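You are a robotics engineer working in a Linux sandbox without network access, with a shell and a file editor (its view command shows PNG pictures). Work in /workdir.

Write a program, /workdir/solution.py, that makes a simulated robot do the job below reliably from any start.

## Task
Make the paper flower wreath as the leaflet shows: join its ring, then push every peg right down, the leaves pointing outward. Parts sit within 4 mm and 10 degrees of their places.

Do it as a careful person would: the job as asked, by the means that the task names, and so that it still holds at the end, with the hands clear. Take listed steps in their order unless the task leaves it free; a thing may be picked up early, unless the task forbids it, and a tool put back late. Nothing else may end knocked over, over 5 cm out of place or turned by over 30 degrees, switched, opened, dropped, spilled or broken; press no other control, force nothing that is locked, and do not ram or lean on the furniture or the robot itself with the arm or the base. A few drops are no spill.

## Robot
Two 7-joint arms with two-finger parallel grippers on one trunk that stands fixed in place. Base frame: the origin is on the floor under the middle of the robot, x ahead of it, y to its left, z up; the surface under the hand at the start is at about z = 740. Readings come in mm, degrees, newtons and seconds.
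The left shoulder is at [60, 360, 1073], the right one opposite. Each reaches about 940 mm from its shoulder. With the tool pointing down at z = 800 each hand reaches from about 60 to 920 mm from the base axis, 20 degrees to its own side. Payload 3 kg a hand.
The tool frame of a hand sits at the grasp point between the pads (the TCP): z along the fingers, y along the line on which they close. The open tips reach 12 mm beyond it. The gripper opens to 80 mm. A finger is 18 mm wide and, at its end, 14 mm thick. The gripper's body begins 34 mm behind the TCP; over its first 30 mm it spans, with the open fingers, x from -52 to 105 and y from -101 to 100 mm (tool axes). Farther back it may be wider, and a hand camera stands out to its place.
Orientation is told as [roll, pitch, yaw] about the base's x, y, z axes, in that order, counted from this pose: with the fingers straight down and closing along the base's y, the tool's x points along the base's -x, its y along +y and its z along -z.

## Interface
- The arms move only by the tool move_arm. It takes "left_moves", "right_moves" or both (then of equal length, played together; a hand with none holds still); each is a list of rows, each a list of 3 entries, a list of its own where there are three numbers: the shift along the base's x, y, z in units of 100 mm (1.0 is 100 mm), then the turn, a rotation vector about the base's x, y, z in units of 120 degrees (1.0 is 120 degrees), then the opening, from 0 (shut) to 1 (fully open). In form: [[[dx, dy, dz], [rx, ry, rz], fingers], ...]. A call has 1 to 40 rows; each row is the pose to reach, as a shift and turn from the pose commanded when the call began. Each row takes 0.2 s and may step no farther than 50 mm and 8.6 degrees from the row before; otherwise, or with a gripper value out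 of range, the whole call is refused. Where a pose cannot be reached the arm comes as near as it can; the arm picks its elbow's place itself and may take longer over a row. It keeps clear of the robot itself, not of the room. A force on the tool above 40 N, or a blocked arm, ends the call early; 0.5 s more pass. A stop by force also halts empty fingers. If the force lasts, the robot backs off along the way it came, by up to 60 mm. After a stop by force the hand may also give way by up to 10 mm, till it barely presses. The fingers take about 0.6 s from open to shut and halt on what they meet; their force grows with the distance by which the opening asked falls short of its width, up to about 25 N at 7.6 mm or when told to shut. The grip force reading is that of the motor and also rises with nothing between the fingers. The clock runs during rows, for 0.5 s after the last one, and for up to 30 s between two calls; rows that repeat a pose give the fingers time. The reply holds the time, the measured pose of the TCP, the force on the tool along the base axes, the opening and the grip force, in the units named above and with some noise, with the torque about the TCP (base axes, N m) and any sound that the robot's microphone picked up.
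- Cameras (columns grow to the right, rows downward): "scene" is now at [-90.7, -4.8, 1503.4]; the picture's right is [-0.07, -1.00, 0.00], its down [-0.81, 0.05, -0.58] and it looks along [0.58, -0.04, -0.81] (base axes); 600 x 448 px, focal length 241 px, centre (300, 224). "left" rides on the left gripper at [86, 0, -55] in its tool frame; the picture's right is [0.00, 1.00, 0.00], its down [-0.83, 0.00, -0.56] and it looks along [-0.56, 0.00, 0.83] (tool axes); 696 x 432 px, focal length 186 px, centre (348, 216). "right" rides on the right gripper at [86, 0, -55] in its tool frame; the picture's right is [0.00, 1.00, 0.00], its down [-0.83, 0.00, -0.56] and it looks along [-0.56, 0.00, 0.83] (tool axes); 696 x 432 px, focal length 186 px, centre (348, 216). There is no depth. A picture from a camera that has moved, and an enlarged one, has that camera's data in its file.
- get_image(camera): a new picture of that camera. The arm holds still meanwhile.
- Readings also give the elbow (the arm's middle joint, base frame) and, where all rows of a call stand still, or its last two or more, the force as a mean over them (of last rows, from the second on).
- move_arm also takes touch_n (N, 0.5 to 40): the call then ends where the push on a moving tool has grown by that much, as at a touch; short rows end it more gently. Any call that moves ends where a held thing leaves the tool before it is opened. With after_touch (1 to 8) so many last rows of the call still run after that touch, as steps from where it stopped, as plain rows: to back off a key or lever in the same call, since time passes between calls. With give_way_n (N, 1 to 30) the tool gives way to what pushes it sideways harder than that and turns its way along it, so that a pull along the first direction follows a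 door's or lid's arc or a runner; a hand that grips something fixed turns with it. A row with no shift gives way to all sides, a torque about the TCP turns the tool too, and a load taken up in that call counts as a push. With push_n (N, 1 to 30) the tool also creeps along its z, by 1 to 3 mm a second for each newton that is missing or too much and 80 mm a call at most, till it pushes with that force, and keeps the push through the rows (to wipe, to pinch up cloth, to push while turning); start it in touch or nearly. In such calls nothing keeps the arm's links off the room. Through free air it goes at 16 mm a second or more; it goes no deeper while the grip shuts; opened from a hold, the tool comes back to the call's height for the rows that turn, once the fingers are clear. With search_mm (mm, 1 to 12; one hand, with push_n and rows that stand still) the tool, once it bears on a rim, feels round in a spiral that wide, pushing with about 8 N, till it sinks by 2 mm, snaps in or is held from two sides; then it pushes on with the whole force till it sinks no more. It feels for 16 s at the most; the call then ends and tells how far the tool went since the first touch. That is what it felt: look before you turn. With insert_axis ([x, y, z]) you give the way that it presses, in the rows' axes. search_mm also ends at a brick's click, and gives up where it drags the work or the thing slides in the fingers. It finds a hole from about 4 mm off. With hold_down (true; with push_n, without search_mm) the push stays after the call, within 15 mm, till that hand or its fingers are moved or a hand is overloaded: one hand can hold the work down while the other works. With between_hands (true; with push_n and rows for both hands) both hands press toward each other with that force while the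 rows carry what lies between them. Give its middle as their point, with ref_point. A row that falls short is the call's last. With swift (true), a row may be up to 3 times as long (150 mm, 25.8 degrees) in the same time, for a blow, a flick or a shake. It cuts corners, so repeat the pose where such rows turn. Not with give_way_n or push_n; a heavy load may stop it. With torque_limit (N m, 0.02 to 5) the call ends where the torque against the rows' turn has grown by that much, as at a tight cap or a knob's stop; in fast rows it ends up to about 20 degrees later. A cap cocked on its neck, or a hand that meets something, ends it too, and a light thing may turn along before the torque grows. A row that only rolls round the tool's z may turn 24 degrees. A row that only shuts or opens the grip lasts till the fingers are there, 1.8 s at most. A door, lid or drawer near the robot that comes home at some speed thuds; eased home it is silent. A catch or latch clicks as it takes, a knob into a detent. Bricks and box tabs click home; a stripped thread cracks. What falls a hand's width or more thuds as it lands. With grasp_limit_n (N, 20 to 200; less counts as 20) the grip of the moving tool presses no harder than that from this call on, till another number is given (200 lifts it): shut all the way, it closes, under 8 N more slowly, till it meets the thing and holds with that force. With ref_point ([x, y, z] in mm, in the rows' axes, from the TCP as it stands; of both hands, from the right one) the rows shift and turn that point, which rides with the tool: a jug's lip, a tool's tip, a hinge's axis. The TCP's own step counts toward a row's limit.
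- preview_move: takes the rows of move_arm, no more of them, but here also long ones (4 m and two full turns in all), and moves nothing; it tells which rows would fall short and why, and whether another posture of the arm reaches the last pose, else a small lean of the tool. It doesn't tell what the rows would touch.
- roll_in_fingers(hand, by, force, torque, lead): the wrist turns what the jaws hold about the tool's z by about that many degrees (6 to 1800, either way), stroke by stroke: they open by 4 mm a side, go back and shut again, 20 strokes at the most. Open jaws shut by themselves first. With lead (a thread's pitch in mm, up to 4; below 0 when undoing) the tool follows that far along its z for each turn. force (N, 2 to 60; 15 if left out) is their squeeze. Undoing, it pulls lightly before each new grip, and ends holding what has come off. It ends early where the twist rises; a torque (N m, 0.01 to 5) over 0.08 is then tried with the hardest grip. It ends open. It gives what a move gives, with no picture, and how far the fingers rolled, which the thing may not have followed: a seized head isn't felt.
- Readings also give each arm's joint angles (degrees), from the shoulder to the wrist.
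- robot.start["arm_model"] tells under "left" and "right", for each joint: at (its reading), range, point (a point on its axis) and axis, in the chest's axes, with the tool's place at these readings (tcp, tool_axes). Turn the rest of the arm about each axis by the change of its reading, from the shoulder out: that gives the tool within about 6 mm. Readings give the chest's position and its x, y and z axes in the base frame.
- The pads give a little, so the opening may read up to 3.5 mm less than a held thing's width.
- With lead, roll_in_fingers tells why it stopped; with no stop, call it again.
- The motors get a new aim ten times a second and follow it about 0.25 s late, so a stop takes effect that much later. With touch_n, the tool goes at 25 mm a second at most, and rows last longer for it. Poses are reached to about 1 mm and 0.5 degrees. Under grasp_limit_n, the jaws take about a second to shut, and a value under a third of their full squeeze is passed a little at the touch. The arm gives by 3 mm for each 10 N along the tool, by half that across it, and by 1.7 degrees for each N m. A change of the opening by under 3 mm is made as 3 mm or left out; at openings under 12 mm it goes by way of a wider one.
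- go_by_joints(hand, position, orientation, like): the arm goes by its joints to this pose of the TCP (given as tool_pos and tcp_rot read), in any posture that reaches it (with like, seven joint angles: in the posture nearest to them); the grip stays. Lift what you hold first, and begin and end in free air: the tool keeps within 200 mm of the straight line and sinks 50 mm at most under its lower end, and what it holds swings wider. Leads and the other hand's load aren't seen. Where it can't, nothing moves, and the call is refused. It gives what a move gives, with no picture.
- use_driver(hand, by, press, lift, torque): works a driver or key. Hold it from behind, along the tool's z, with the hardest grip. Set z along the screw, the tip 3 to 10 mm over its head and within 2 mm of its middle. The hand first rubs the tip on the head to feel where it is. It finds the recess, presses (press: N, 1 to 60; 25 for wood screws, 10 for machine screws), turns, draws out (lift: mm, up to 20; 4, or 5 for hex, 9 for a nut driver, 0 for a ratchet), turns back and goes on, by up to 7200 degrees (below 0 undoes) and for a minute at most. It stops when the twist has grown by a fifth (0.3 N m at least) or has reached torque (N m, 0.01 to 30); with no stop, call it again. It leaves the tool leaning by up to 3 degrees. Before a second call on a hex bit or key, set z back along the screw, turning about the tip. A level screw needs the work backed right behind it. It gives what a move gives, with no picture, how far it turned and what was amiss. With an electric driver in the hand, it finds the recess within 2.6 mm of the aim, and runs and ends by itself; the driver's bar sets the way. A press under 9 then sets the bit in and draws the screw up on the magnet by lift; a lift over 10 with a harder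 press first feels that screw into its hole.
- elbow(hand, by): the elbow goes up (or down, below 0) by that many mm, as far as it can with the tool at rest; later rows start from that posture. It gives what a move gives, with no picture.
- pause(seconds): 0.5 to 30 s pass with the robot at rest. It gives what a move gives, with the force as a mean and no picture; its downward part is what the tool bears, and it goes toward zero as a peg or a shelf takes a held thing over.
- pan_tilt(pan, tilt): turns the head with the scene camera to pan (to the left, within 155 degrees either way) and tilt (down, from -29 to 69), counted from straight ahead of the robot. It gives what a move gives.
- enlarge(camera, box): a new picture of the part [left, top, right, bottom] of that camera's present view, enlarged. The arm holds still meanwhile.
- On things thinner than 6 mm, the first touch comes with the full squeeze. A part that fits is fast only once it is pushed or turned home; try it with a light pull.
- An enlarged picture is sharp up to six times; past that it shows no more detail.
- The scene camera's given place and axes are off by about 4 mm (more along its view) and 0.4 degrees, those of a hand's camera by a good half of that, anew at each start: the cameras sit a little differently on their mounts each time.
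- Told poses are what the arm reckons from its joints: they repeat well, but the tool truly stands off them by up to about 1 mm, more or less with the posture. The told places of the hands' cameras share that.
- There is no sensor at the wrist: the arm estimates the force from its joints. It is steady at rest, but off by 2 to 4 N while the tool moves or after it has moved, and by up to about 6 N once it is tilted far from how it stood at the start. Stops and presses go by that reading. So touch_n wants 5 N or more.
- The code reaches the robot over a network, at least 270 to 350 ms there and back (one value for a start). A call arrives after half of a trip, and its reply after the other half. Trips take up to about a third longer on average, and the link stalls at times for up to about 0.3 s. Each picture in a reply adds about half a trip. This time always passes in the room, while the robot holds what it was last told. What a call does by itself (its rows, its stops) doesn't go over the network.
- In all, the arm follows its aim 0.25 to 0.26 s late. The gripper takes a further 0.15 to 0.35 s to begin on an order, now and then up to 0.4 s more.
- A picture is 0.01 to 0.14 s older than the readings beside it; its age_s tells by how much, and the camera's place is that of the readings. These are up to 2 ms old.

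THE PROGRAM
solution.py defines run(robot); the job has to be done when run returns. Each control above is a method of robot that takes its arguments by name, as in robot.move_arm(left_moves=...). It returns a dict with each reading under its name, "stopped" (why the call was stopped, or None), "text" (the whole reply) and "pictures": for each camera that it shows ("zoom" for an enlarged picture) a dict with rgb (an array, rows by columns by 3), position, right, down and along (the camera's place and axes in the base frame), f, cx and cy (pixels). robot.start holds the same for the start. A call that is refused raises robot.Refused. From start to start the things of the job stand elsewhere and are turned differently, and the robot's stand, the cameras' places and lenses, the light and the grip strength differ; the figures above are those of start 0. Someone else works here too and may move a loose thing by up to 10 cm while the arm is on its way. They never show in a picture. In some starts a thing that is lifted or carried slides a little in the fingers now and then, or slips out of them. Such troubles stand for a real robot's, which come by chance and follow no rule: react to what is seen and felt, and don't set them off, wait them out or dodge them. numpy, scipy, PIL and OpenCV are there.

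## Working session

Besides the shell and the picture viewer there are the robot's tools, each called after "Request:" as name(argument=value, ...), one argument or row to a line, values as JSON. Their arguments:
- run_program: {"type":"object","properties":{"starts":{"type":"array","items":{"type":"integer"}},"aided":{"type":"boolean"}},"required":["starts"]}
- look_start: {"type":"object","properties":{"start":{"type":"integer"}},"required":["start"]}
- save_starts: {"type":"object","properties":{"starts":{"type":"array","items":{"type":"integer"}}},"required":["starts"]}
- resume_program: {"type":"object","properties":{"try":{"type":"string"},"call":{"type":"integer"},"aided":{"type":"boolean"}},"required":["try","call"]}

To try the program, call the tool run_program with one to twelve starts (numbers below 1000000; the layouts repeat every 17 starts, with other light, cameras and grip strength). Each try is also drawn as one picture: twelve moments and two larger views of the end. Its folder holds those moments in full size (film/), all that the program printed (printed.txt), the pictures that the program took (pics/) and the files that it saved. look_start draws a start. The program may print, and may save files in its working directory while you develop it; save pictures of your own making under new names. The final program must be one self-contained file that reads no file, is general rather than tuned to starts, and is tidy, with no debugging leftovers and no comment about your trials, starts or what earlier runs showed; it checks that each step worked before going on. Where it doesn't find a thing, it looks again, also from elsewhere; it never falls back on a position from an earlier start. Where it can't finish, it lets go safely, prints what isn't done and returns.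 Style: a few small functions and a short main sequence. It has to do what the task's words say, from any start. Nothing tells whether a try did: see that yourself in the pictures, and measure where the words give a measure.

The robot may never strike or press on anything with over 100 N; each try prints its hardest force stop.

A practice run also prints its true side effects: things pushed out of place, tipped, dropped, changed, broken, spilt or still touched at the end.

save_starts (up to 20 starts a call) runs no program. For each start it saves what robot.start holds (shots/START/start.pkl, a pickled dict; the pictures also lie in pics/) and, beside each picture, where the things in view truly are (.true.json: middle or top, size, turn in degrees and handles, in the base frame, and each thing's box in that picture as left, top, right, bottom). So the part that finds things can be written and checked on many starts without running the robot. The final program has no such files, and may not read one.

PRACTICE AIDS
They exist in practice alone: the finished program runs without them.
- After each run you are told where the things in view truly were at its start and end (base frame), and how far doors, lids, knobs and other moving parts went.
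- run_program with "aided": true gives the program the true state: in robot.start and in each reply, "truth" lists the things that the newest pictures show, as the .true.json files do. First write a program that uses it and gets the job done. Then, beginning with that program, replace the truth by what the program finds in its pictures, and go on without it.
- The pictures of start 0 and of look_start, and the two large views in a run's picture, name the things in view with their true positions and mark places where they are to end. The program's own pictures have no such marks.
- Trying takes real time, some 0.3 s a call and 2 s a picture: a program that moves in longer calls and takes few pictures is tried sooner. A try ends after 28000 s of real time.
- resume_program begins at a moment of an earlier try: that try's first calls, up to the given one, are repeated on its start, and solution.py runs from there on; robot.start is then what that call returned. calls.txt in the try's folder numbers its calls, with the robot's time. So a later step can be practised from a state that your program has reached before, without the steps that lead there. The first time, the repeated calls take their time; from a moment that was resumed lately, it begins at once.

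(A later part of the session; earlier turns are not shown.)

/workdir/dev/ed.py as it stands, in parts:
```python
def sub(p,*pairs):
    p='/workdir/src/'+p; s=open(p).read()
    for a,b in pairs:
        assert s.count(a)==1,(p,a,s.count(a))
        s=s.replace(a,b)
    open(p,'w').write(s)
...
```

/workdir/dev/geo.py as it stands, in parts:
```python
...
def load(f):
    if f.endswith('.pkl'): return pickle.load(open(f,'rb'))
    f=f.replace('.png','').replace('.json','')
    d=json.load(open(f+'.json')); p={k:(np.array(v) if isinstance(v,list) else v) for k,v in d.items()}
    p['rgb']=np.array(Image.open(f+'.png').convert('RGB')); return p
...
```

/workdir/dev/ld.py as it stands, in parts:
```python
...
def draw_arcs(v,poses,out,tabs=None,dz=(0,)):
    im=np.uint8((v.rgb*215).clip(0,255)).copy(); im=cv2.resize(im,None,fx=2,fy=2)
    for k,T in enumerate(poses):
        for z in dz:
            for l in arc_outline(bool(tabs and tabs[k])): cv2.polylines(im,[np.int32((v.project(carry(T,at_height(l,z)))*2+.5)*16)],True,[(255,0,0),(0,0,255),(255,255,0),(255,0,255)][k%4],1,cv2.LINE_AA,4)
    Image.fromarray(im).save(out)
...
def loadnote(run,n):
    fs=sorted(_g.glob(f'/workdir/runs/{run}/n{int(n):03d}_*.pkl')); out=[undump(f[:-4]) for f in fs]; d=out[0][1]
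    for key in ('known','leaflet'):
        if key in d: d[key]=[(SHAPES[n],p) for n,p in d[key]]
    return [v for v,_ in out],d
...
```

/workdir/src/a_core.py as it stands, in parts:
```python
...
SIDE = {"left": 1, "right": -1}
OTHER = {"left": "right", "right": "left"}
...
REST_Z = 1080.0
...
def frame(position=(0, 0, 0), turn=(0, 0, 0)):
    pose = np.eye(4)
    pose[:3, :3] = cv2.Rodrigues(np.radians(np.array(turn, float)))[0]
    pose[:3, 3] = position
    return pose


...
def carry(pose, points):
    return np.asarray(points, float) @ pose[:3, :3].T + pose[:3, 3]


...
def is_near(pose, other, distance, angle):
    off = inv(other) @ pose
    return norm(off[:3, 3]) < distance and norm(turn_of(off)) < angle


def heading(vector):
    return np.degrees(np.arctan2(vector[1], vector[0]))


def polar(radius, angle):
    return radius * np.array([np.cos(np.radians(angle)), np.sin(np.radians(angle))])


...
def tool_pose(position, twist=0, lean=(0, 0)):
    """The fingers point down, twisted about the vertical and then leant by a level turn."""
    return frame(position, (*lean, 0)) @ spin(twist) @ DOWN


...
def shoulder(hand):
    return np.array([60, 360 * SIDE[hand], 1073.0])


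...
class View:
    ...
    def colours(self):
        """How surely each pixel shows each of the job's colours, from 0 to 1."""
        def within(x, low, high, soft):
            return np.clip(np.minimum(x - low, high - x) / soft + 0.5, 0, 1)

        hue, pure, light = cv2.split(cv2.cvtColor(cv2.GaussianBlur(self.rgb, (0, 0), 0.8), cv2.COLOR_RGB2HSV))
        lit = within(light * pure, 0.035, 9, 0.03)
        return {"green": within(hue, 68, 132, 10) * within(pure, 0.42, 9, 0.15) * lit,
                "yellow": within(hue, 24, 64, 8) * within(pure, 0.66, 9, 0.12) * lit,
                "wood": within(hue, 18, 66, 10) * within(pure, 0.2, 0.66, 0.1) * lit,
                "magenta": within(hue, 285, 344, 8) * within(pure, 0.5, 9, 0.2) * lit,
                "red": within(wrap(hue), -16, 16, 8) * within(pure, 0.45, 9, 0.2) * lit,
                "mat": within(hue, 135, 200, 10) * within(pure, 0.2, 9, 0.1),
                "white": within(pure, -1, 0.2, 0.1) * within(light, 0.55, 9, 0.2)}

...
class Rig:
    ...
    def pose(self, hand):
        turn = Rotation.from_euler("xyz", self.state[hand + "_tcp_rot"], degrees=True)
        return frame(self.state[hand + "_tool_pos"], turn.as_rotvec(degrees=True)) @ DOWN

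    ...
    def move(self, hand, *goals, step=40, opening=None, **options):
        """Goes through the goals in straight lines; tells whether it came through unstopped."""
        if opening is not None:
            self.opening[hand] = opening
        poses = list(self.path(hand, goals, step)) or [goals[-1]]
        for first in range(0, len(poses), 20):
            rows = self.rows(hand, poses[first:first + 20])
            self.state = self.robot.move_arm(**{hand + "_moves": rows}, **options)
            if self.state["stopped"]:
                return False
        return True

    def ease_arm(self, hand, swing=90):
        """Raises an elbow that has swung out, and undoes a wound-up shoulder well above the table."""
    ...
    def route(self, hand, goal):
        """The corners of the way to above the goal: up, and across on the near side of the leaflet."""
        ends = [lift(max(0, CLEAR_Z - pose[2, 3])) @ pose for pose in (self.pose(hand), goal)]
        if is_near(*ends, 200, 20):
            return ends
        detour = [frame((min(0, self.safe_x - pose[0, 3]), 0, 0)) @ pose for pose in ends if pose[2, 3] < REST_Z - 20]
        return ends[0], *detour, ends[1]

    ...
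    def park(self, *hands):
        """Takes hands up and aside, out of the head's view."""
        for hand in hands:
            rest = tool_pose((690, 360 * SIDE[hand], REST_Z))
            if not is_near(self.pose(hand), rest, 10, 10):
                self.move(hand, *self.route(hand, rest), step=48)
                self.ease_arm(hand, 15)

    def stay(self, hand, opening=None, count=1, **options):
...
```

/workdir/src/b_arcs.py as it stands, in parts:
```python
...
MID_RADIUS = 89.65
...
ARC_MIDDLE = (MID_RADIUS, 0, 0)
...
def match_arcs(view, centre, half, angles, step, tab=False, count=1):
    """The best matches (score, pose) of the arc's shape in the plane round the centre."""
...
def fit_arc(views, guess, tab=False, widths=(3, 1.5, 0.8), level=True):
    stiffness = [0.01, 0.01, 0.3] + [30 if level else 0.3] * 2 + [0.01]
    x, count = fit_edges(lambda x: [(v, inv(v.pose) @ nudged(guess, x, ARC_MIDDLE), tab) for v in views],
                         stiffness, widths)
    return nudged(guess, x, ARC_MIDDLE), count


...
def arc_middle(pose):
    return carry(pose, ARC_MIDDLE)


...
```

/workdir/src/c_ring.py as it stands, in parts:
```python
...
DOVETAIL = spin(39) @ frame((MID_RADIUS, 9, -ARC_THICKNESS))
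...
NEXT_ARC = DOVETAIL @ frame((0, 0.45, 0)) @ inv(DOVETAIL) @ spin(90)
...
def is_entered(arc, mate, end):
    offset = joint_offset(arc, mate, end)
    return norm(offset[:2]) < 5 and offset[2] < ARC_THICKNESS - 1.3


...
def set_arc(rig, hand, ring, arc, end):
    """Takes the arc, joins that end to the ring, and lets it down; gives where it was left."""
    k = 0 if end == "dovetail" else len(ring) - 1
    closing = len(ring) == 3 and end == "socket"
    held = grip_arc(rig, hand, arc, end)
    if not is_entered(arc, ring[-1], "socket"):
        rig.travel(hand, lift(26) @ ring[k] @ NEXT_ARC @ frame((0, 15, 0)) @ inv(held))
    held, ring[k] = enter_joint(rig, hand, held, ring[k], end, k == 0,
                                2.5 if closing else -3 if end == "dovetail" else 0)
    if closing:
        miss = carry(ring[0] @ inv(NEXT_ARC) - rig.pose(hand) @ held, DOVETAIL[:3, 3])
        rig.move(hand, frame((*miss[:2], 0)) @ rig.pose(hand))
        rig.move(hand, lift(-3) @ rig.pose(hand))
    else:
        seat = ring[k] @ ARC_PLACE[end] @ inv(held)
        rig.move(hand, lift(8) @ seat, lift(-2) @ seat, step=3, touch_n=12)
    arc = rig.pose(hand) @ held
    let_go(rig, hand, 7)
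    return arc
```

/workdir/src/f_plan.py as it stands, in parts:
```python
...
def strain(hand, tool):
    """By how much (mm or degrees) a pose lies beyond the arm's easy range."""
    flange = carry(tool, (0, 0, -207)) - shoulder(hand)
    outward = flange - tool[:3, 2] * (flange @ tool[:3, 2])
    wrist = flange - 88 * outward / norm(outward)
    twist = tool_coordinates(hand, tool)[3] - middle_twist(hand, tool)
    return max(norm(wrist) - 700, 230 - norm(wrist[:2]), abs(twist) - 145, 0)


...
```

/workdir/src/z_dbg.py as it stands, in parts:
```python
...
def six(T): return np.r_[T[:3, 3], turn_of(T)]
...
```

View /tmp/m.png

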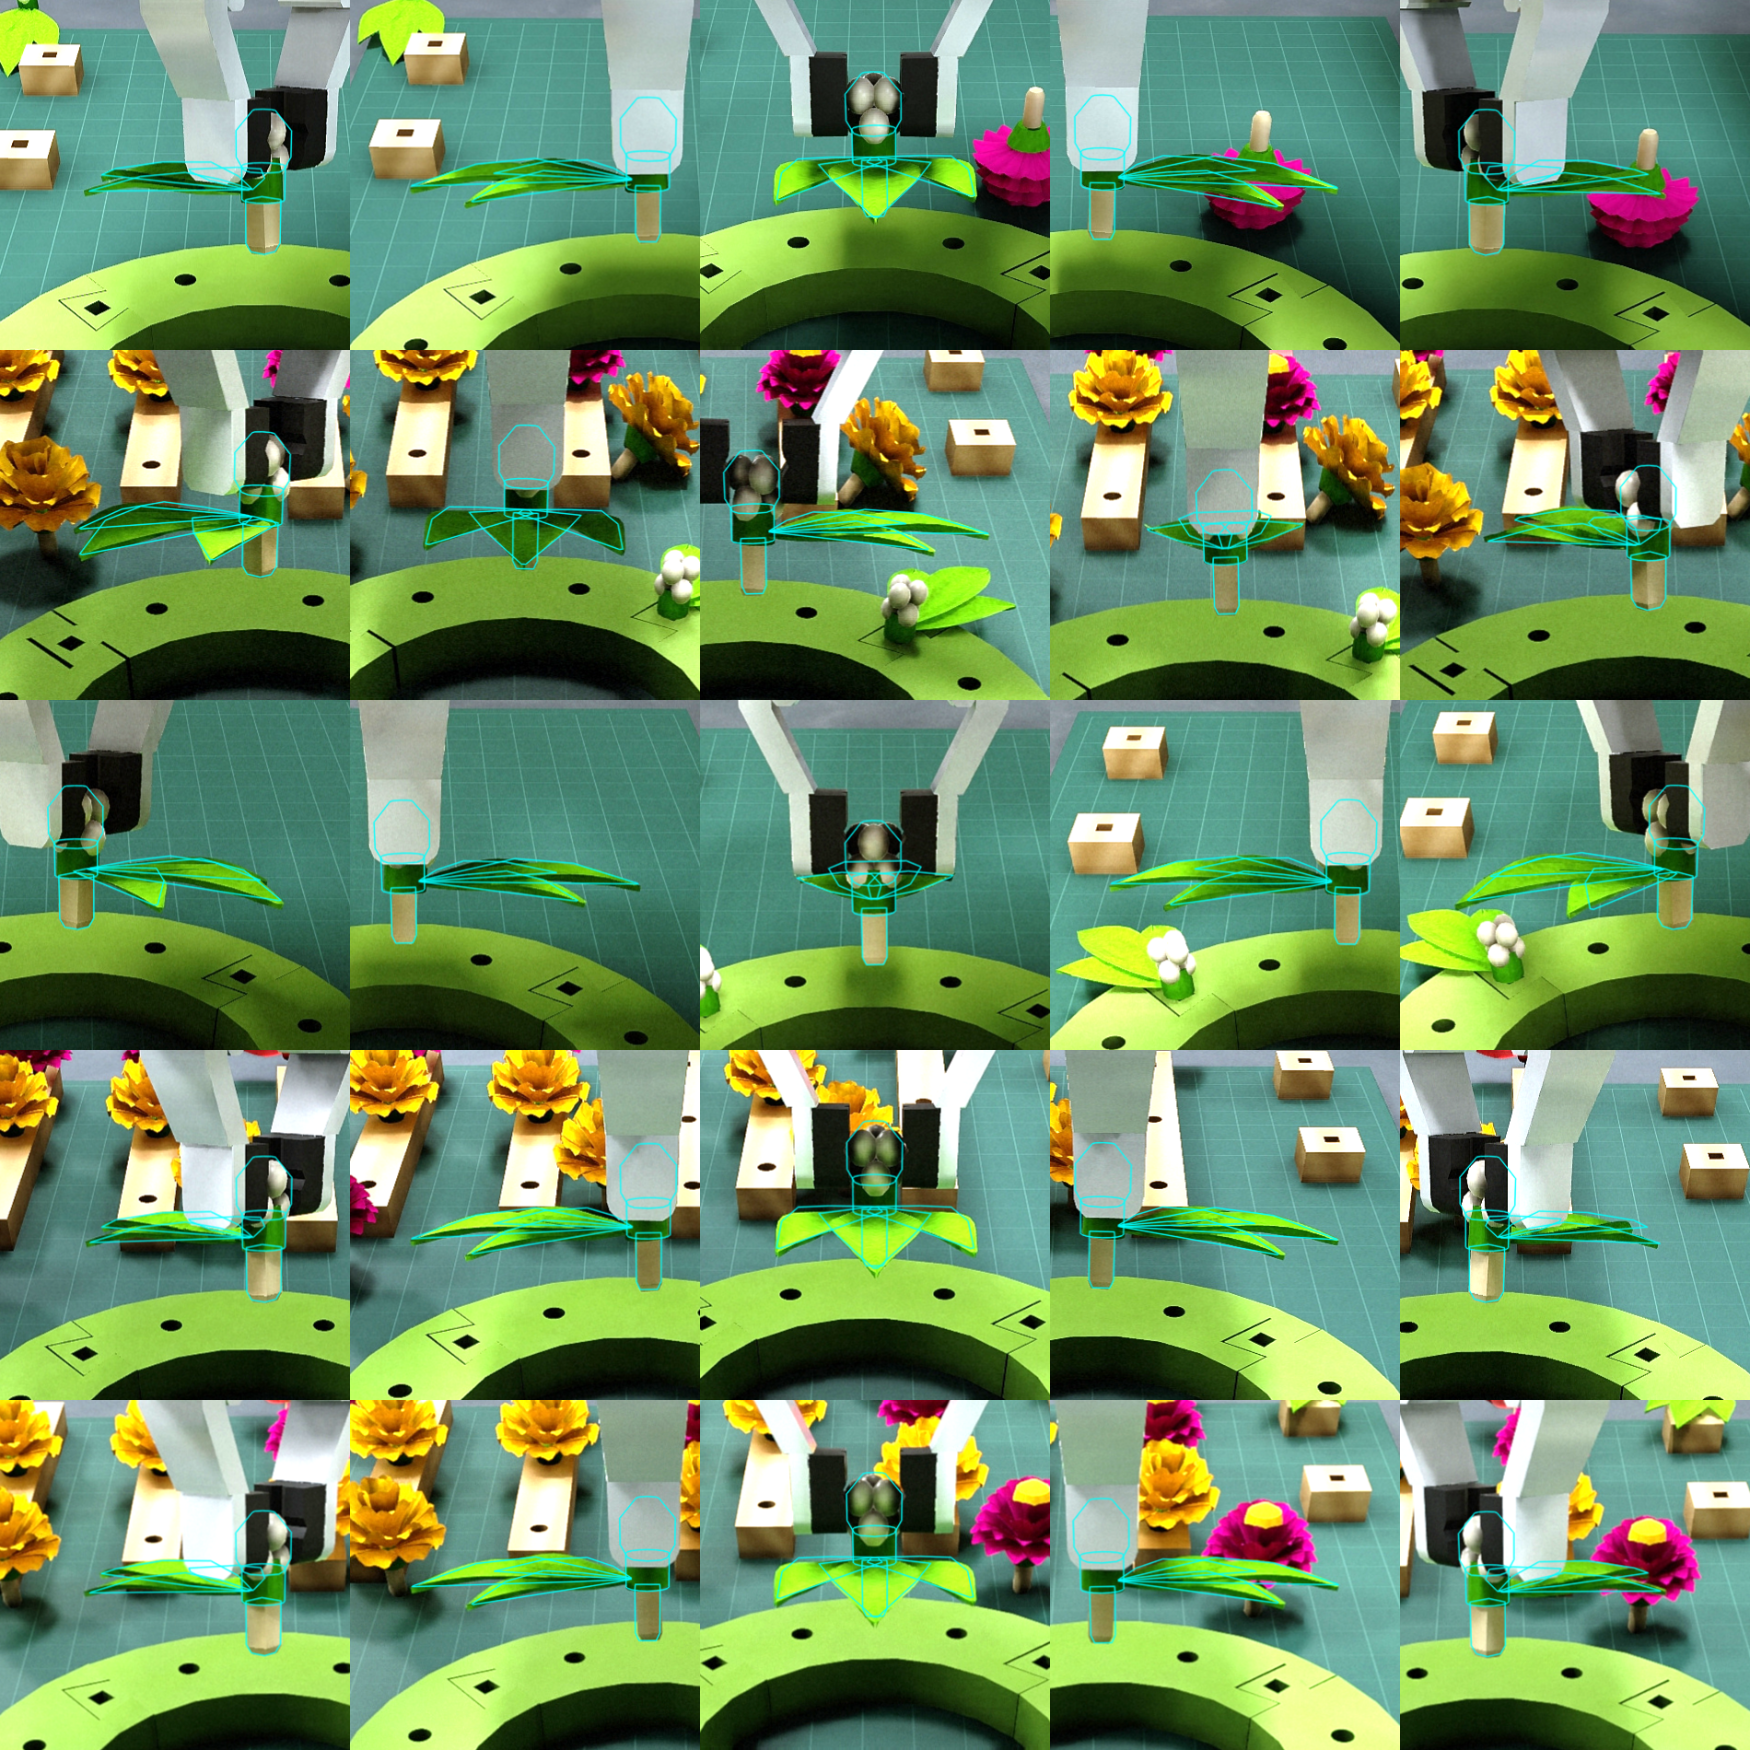

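```bash
cd /workdir; ls runs/028_start31/film | head -30; python3 - <<'E'
import json,glob
T=json.load(open(glob.glob('/workdir/shots/14/pics/*scene.true.json')[0]))
print(type(T), list(T)[:5] if isinstance(T,dict) else '')
for t in (T if isinstance(T,list) else T.get('things',T))[:40]: print(str(t)[:220])
E
```

```text
00_0s.png
01_47s.png
02_94s.png
03_169s.png
04_266s.png
05_418s.png
06_617s.png
07_761s.png
08_941s.png
09_1224s.png
10_1507s.png
11_1796s.png
<class 'dict'> ['time_s', 'things']
{'name': 'wreath arc', 'centre': [425.0, -169.0, 758.0], 'size': [166.0, 70.0, 18.0], 'yaw': -90.0, 'tilt': 0, 'foot_top_z': [749.0, 767.0], 'box': [340, 241, 383, 260]}
{'name': 'wreath arc', 'centre': [500.0, -169.0, 758.0], 'size': [166.0, 70.0, 18.0], 'yaw': -90.0, 'tilt': 0, 'foot_top_z': [749.0, 767.0], 'box': [340, 227, 381, 244]}
{'name': 'wreath arc', 'centre': [575.0, -169.0, 758.0], 'size': [166.0, 70.0, 18.0], 'yaw': -90.0, 'tilt': 0, 'foot_top_z': [749.0, 767.0], 'box': [340, 214, 379, 230]}
{'name': 'leaf sprig', 'centre': [644.0, 503.0, 760.0], 'size': [74.0, 49.0, 33.0], 'yaw': 62.0, 'tilt': 21, 'foot_top_z': [730.0, 790.0], 'box': [212, 193, 223, 202]}
{'name': 'leaf sprig', 'centre': [758.0, 380.0, 749.0], 'size': [74.0, 49.0, 33.0], 'yaw': -2.0, 'tilt': 15, 'foot_top_z': [724.0, 774.0], 'box': [243, 183, 253, 191]}
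{'name': 'leaf sprig', 'centre': [712.0, -61.0, 753.0], 'size': [74.0, 49.0, 33.0], 'yaw': 125.0, 'tilt': 7, 'foot_top_z': [732.0, 774.0], 'box': [328, 193, 342, 203]}
{'name': 'leaf sprig', 'centre': [697.0, -245.0, 758.0], 'size': [74.0, 49.0, 33.0], 'yaw': 85.0, 'tilt': 15, 'foot_top_z': [733.0, 783.0], 'box': [368, 199, 383, 207]}
{'name': 'paper zinnia', 'centre': [425.0, 490.0, 772.0], 'size': [48.0, 48.0, 44.0], 'yaw': -90.0, 'tilt': 0, 'foot_top_z': [750.0, 794.0], 'box': [194, 227, 206, 237]}
{'name': 'paper marigold', 'centre': [425.0, 412.0, 772.0], 'size': [48.0, 48.0, 44.0], 'yaw': -90.0, 'tilt': 0, 'foot_top_z': [750.0, 794.0], 'box': [212, 228, 224, 239]}
{'name': 'paper zinnia', 'centre': [503.0, 490.0, 772.0], 'size': [48.0, 48.0, 44.0], 'yaw': -90.0, 'tilt': 0, 'foot_top_z': [750.0, 794.0], 'box': [201, 213, 213, 223]}
{'name': 'paper marigold', 'centre': [460.0, 275.0, 771.0], 'size': [48.0, 48.0, 44.0], 'yaw': -38.0, 'tilt': 0, 'foot_top_z': [749.0, 793.0], 'box': [246, 225, 259, 236]}
{'name': 'paper zinnia', 'centre': [506.0, 45.0, 771.0], 'size': [48.0, 48.0, 44.0], 'yaw': 146.0, 'tilt': 0, 'foot_top_z': [749.0, 793.0], 'box': [303, 222, 315, 232]}
{'name': 'paper marigold', 'centre': [503.0, 412.0, 772.0], 'size': [48.0, 48.0, 44.0], 'yaw': -90.0, 'tilt': 0, 'foot_top_z': [750.0, 794.0], 'box': [218, 214, 231, 224]}
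{'name': 'paper zinnia', 'centre': [581.0, 412.0, 772.0], 'size': [48.0, 48.0, 44.0], 'yaw': -90.0, 'tilt': 0, 'foot_top_z': [750.0, 794.0], 'box': [225, 202, 235, 211]}
{'name': 'paper marigold', 'centre': [612.0, 345.0, 766.0], 'size': [48.0, 48.0, 44.0], 'yaw': -29.0, 'tilt': 47, 'foot_top_z': [726.0, 806.0], 'box': [241, 199, 252, 208]}
{'name': 'ribbon bow', 'centre': [581.0, 490.0, 767.0], 'size': [73.0, 26.0, 33.0], 'yaw': -90.0, 'tilt': 0, 'foot_top_z': [750.0, 783.0], 'box': [205, 202, 222, 209]}
```

View /workdir/runs/028_start31/film.png

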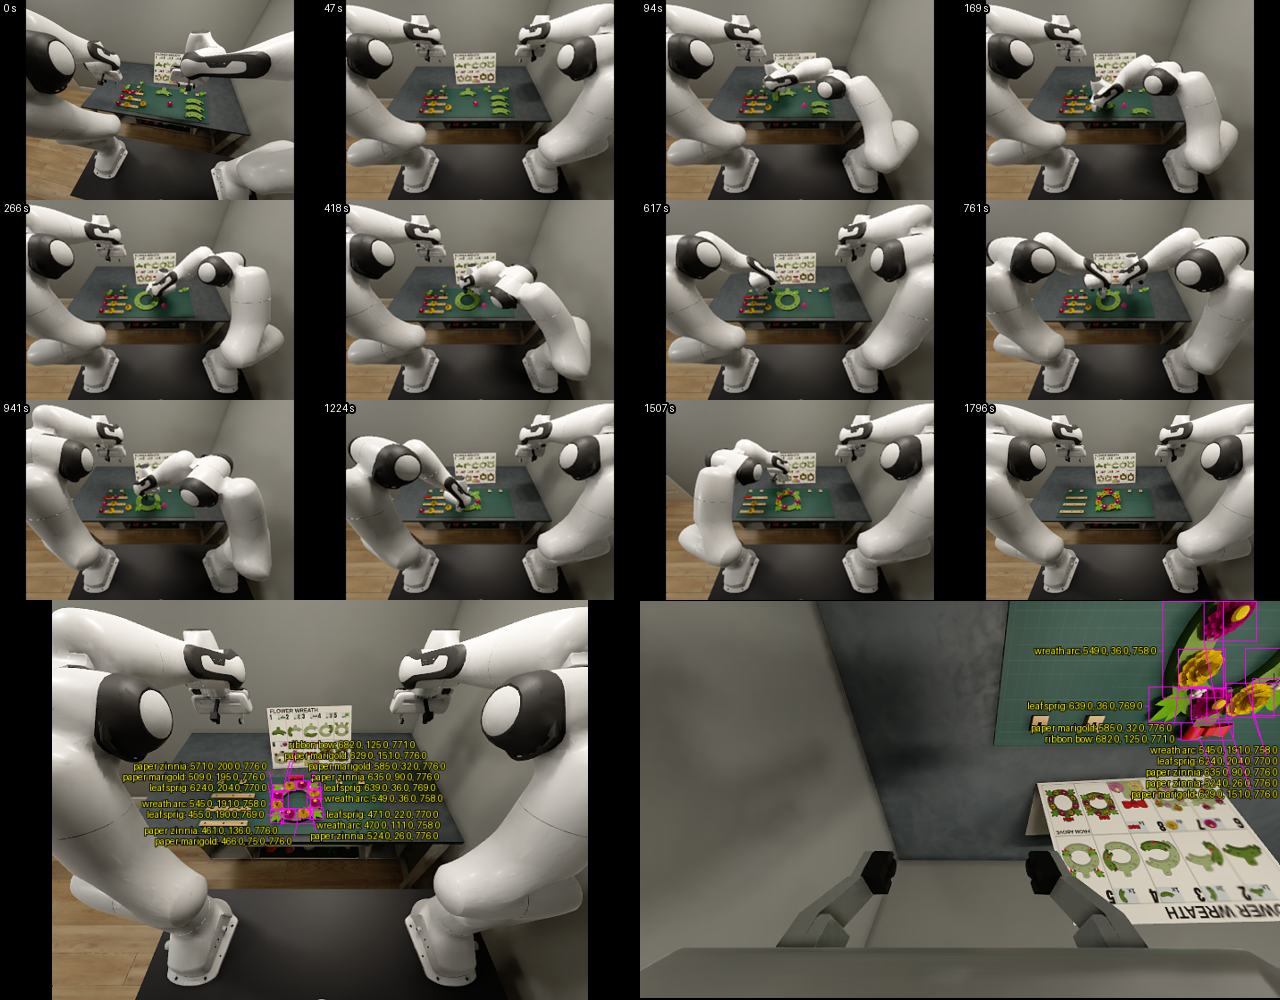

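```bash
cd /workdir; grep -h "move_arm.*out of reach" runs/02[1-8]_*/spy.txt | grep -v "315.9, -264" | sed 's/(.l., \([0-9]*\), \(\[[^]]*\]\).*)/L \1 \2/; s/(.r., \([0-9]*\), \(\[[^]]*\]\).*\]) /R \1 \2 /' | cut -c1-260 | head -20; grep -h SETBACK runs/02[3-8]_*/log.txt | cut -d' ' -f4- | sed 's/[0-9.-]\+//g' | cut -c1-110 | sort | uniq -c | sort -rn
```

```text
11 move_arm 16.1 L 7 [726.6, -24.4, 886.3]
20 move_arm 33.5 R 7 [732.8, -25.6, 892.0] right hand out of reach, approached as far as the arm can: row 6 (row 6: the arm is stretched; short by 4.0 mm and 5.0 degrees)
256 move_arm 419.9 L 4 [749.8, 124.6, 822.3]
754 move_arm 1244.7 L 4 [354.6, -235.0, 795.8]
11 move_arm 17.0 L 9 [729.9, -19.0, 886.7]
20 move_arm 35.8 R 9 [735.0, -20.1, 890.0] right hand out of reach, approached as far as the arm can: row 7 (row 7: the arm is stretched; short by 3.0 mm and 4.0 degrees)
21 move_arm 39.0 R 9 [628.5, 117.4, 894.4] right hand out of reach, approached as far as the arm can: row 9 (row 9: the arm is stretched; short by 6.0 mm and 8.0 degrees)
     11 the arc is not where it was None
      8 row  steps farther than a row can; nothing moved None
      3 the sprig has moved None
      2 the left hand did not get to [  ] stopped in row  (left hand): the held thing left the tool; the commanded pos
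      1 the zinnia has moved None
      1 the sprig's peg did not go down None
      1 the right hand did not get to [  ] stopped in row  (right hand): the held thing left the tool; the commanded p
      1 the right hand did not get to [   ] stopped in row  (right hand): the held thing left the tool; the commanded 
      1 the right hand did not get to [    ] stopped in row  (right hand): the held thing left the tool; the commanded
      1 the marigold is not where it was None
      1 the marigold has moved None
      1 the left hand did not get to [   ] stopped in row  (left hand): the held thing left the tool; the commanded po
      1 the hole for the marigold is not in sight None
      1 the fingers missed the arc None
      1 the fingers met something beside the sprig stopped in row  (left hand): the force on the tool passed its limit
      1 the fingers met something beside the sprig stopped in row  (left hand): the force on the tool changed by as mu
      1 no way to put the marigold in as it is held None
```

```bash
cd /workdir; grep -B3 -A3 "SETBACK.*held thing\|SETBACK the fingers missed the arc" runs/0[12][0-9]_*/log.txt | grep -v "start23/" | cut -c6-125 | head -90
```

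```text
020_start2/log.txt-40 c203 part right sprig 1434.48 [ 634.49 -127.99  740.56   -4.94   -1.45  112.57] 4.36
020_start2/log.txt-41 c204 grasp 4.25 [ 632.38 -127.33  769.47  112.63   -1.3    -4.16] [ 0. -0. 29.  0. -0. -0.] 14
020_start2/log.txt-42 c208 gap 14.3 16.8 [-0.06 -0.18 -0.32 -0.14  0.3  -0.07]
020_start2/log.txt:43 c210 SETBACK the right hand did not get to [457. 125. 855.] stopped in row 11 (right hand): the he
020_start2/log.txt-44 c215 survey 0 spr[493. -34.] spr[ 610. -229.] spr[769. 389.] spr[583. 434.] zin[310. 275.] zin[289
020_start2/log.txt-45 c222 part left sprig 1770.39 [507.16 -63.91 748.6  -11.63   4.48 111.23] 10.59
020_start2/log.txt-46 c223 grasp 3.86 [504.12 -59.53 777.11 -68.41  -8.7   -6.04] [  0.   0.  29.   0.  -0. 180.] 14

021_start6/log.txt-38 c170 see_arc 152 [ 654.51  -24.51  765.93   -1.58    0.22 -179.88]
021_start6/log.txt-39 c174 see_arc 164 [ 447.5  -314.73  766.59    0.19   -0.45    0.1 ]
021_start6/log.txt-40 c174 ends [244.71 175.08  -0.71] [  -5.27 -262.25    0.98]
021_start6/log.txt:41 c178 SETBACK the right hand did not get to [ 635. -108.  791.] stopped in row 4 (right hand): the 
021_start6/log.txt-42 c185 survey 1 spr[775. 308.] spr[ 787. -184.] spr[760. 119.] spr[ 802. -346.] zin[490. 323.] zin[ 
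021_start6/log.txt-43 c188 see_arc 143 [654.57 -25.03 766.77  -0.    -0.17   0.25]
021_start6/log.txt-44 c193 see_arc 150 [ 654.98  -24.54  765.92   -1.39    0.38 -179.88]

023_start10/log.txt-17 c77 survey 2 spr[ 681. -371.] spr[711. 391.] spr[ 843. -335.] spr[702. 196.] zin[627. 184.] zin[3
023_start10/log.txt-18 c80 see_arc 179 [ 422.97 -265.7   766.57    0.09   -0.4     0.31]
023_start10/log.txt-19 c80 ends [-320.38  268.2     3.47]
023_start10/log.txt:20 c83 SETBACK the fingers missed the arc None
023_start10/log.txt-21 c89 survey 2 spr[ 681. -371.] spr[711. 391.] spr[702. 196.] spr[ 843. -335.] zin[627. 184.] zin[3
023_start10/log.txt-22 c92 see_arc 172 [555.4   24.5  766.74   0.04  -0.06   0.08]
023_start10/log.txt-23 c96 see_arc 160 [555.85  24.99 766.61   0.37  -0.37  90.33]

023_start13/log.txt-212 c816 grasp 8.94 [333.34 257.53 781.47 -46.4   14.94  33.22] [ -0.35   0.6   36.94  -5.24  -9.07 
023_start13/log.txt-213 c820 still 1643.16 [-0.1  0.4]
023_start13/log.txt-214 c822 gap 45.2 18.5 [1.3, -3.9, 0.5]
023_start13/log.txt:215 c824 SETBACK the left hand did not get to [455. -25. 855.] stopped in row 9 (left hand): the hel
023_start13/log.txt-216 c826 set_down [ 371.23 -220.02  767.  ] [ 371.18 -220.56  785.92   30.      4.66   -8.78] 0.0
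023_start13/log.txt-217 c838 survey 0 mar[365. 221.] bow[491. 413.]
023_start13/log.txt-218 c845 part left marigold 1679.44 [341.89 215.41 751.07 -14.39  45.96   8.98] 48.1

023_start15/log.txt-109 c422 grasp 10.01 [ 620.3  -250.59  787.81   -0.64   -0.22   -4.59] [ 0.  0. 38.  0. -0. 90.] 15
023_start15/log.txt-110 c425 still 1575.18 [-0.31 -0.21]
023_start15/log.txt-111 c427 gap 13.9 19.1 [1.5, 0.1, -0.9]
023_start15/log.txt:112 c429 SETBACK the right hand did not get to [505.  76. 855.] stopped in row 11 (right hand): the 
023_start15/log.txt-113 c435 survey 0 spr[ 529. -104.] zin[448. 436.] zin[526. 358.] zin[370. 436.] zin[625. 235.] mar[5
023_start15/log.txt-114 c442 part right sprig 1653.19 [534.53 -71.93 748.86  10.75   5.36 -89.8 ] 10.81
023_start15/log.txt-115 c443 grasp 10.16 [532.26 -78.69 786.19 179.91  10.25  -3.44] [  0.  -0.  38.  -0.  -0. -90.] 15

023_start5/log.txt-218 c838 gap 46.1 18.1 [-2.0, -0.1, 0.5]
023_start5/log.txt-219 c852 held marigold 865.75 [  3.69   0.49   1.88  -7.54 -19.57  -0.    -0.33]
023_start5/log.txt-220 c853 seat 2 15.33 [ 368.56   -7.67  784.7  -234.39   -5.28  -20.45]
023_start5/log.txt:221 c855 SETBACK the left hand did not get to [344.  54. 850.] stopped in row 14 (left hand): the hel
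023_start5/log.txt-222 c857 set_down [ 379.96 -173.41  767.  ] [ 382.2  -175.89  780.    -60.      7.25   19.83] 0.0
023_start5/log.txt-223 c869 survey 0 mar[449. -14.] bow[485. 385.]
023_start5/log.txt-224 c876 fit_ring 289 [-0.62 -0.99  0.5  -0.31]

028_start18/log.txt-255 c1001 grasp 9.61 [331.99 257.65 778.62 -39.13  23.76  40.88] [  0.   0.  33.  -0.  -0. -45.] 46
028_start18/log.txt-256 c1005 still 1682.84 [0.28 1.05]
028_start18/log.txt-257 c1007 gap 46.1 17.8 [-0.9, -0.4, 0.0]
028_start18/log.txt:258 c1009 SETBACK the left hand did not get to [455. -24. 855.] stopped in row 8 (left hand): the he
028_start18/log.txt-259 c1017 survey 0 mar[332. 225.] bow[485. 333.]
028_start18/log.txt-260 c1026 part right marigold 1895.32 [321.64 206.16 765.35 -44.12  21.87   8.74] 49.19
028_start18/log.txt-261 c1027 grasp 6.99 [330.87 229.36 786.92 249.17 -26.98  11.13] [   0.      0.     33.     20.91   


028_start31/log.txt-139 c524 grasp 6.73 [ 694.   -270.17  781.25   85.55  -10.45   -2.28] [ 0. -0. 33. -0. -0. -0.] 14
028_start31/log.txt-140 c527 still 826.7 [ 0.34 -1.08]
028_start31/log.txt-141 c529 gap 14.3 18.6 [1.0, -0.7, 3.9]
028_start31/log.txt:142 c531 SETBACK the right hand did not get to [555. 125. 855.] stopped in row 15 (right hand): the 
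028_start31/log.txt-143 c539 survey 0 spr[606. -79.] zin[474. -28.] zin[498. 482.] zin[423. 479.] zin[573. 404.] mar[501
028_start31/log.txt-144 c547 part right sprig 1360.47 [ 587.14 -104.58  748.28   -5.33    8.74   43.54] 10.0
028_start31/log.txt-145 c548 grasp 6.71 [590.57 -99.99 780.78  43.65  -8.     5.99] [-0. -0. 33.  0. -0. -0.] 14
```

```bash
cd /workdir; cat dev/ed.py; python3 - <<'E'
exec(open('dev/ed.py').read())
sub('a_core.py',
 ('within(pure, 0.66, 9, 0.12)','within(pure, 0.8, 9, 0.1)'),
 ('within(pure, 0.2, 0.66, 0.1)','within(pure, 0.2, 0.8, 0.1)'),
 ('''        for first in range(0, len(poses), 20):
            rows = self.rows(hand, poses[first:first + 20])
''','''        for first in range(0, len(poses), 20):
            if first and not is_near(self.pose(hand), poses[first - 1], 5, 5):
                return False
            rows = self.rows(hand, poses[first:first + 20])
'''),
 ('''        """Takes hands up and aside, out of the head's view."""
        for hand in hands:
            rest = tool_pose((690, 360 * SIDE[hand], REST_Z))
            if not is_near(self.pose(hand), rest, 10, 10):
                self.move(hand, *self.route(hand, rest), step=48)
                self.ease_arm(hand, 15)
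''','''        """Takes hands up and aside, out of the head's view; one that the other arm bars steps away from it first."""
        for hand in 3 * hands:
            rest = tool_pose((690, 360 * SIDE[hand], REST_Z))
            if not is_near(self.pose(hand), rest, 10, 10):
                self.move(hand, *self.route(hand, rest), step=45)
                if "the other arm" in self.state["text"]:
                    self.move(hand, frame((30, 50 * SIDE[hand], 0)) @ self.pose(hand))
                self.ease_arm(hand, 15)
'''))
sub('f_plan.py',
 ('''    return max(norm(wrist) - 700, 230 - norm(wrist[:2]), abs(twist) - 145, 0)''',
  '''    from_other = norm((flange + shoulder(hand) - shoulder(OTHER[hand]))[:2])
    return max(norm(wrist) - 700, 230 - norm(wrist[:2]), 280 - from_other, abs(twist) - 145, 0)'''))
sub('c_ring.py',
 ('norm(offset[:2]) < 5 and','norm(offset[:2]) < 10 and'),
 ('''        miss = carry(ring[0] @ inv(NEXT_ARC) - rig.pose(hand) @ held, DOVETAIL[:3, 3])
        rig.move(hand, frame((*miss[:2], 0)) @ rig.pose(hand))
''','''        miss = carry(ring[0] @ inv(NEXT_ARC) - rig.pose(hand) @ held, DOVETAIL[:3, 3])
        shift = frame((*miss[:2], 0))
        ring[k] = shift @ ring[k]
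        rig.move(hand, shift @ rig.pose(hand))
'''))
E
cat > /tmp/t6.py <<'E'
exec(open('/workdir/dev/ld.py').read())
import time
def tilted(view, guess, tab):
    middle=arc_middle(guess); out=[]
    for lean in [(0,0)]+[polar(a,b) for a in (12,25) for b in range(0,360,45)]:
        plane=frame(middle+(0,0,0.7*norm(lean)),(*lean,0))@frame(-middle)
        v=copy.copy(view); v.pose=inv(plane)@view.pose
        s,p=match_arcs(v,middle,25,heading(guess[:,0])+np.arange(-21,22,3),1.5,tab)[0]
        arc,c=fit_arc([view],plane@p,tab,widths=(6,3,1.5,0.8),level=False)
        out.append((c,round(float(s),2),np.round(lean),six(arc@frame(ARC_MIDDLE))))
    return sorted(out,key=lambda o:-o[0])
for n in (49,65,75):
    V,d=loadnote('028_start23',n); v=V[0]; g=d['arcs'][0]; g=frame((*arc_middle(g)[:2],767),(0,0,heading(g[:,0])))@frame((-MID_RADIUS,0,0))
    t=time.time(); o=tilted(v,g,False); print(n,time.time()-t)
    for x in o[:5]: print('  ',*x)
E
python3 /tmp/t6.py
```

```text
def sub(p,*pairs):
    p='/workdir/src/'+p; s=open(p).read()
    for a,b in pairs:
        assert s.count(a)==1,(p,a,s.count(a))
        s=s.replace(a,b)
    open(p,'w').write(s)
def between(p,a,b,new):
    p='/workdir/src/'+p; s=open(p).read(); i=s.index(a); j=s.index(b,i) if b else len(s); open(p,'w').write(s[:i]+new+s[j:])
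49 1.254854440689087
   54 0.48 [ 18. -18.] [ 672.22 -126.63  788.12   20.05   11.43  -79.68]
   51 0.55 [ 8. -8.] [ 669.88 -127.87  783.04   13.64   13.12  -84.73]
   50 0.53 [8. 8.] [ 669.85 -128.14  780.91   11.45   14.36  -85.49]
   48 0.54 [-8. -8.] [ 672.9  -128.53  774.34   13.95    2.01  -86.59]
   48 0.57 [25.  0.] [ 672.4  -126.51  788.29   19.47   11.75  -79.96]
65 1.2232940196990967
   53 0.54 [ 18. -18.] [ 671.65 -126.86  787.2    19.65   10.86  -79.91]
   52 0.64 [25.  0.] [ 671.8  -126.91  787.17   19.67   10.9   -79.89]
   51 0.62 [ 8. -8.] [ 680.51 -126.21  784.41   15.51   10.87  -76.93]
   46 0.59 [8. 8.] [ 669.92 -128.48  777.16    6.57   14.74  -86.34]
   44 0.59 [ -0. -12.] [ 671.22 -128.33  779.51   13.55    8.    -85.5 ]
75 1.1990900039672852
   52 0.49 [ 18. -18.] [ 673.22 -126.51  787.43   18.61   11.37  -79.62]
   51 0.57 [25.  0.] [ 673.24 -126.46  787.68   18.63   11.77  -79.74]
   47 0.53 [-12.   0.] [ 663.73 -128.02  783.42   14.06   12.72  -87.92]
   45 0.54 [0 0] [ 647.94 -126.57  786.76   17.77   15.27  -95.62]
   43 0.54 [ -0. -12.] [ 672.16 -128.48  777.06   13.38    4.03  -86.06]
```

```bash
cd /workdir; cat >> /tmp/t6.py <<'E'
V,d=loadnote('028_start23',49); v=V[0]; g=d['arcs'][0]; g=frame((*arc_middle(g)[:2],767),(0,0,heading(g[:,0])))@frame((-MID_RADIUS,0,0))
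o=tilted(v,g,False); P=frame(o[0][3][:3],o[0][3][3:])@frame((-MID_RADIUS,0,0))
v.rgb=v.rgb*1.6
draw_arcs(v,[P],'/tmp/m.png')
E
python3 /tmp/t6.py >/dev/null
```

```text
(no output)
```

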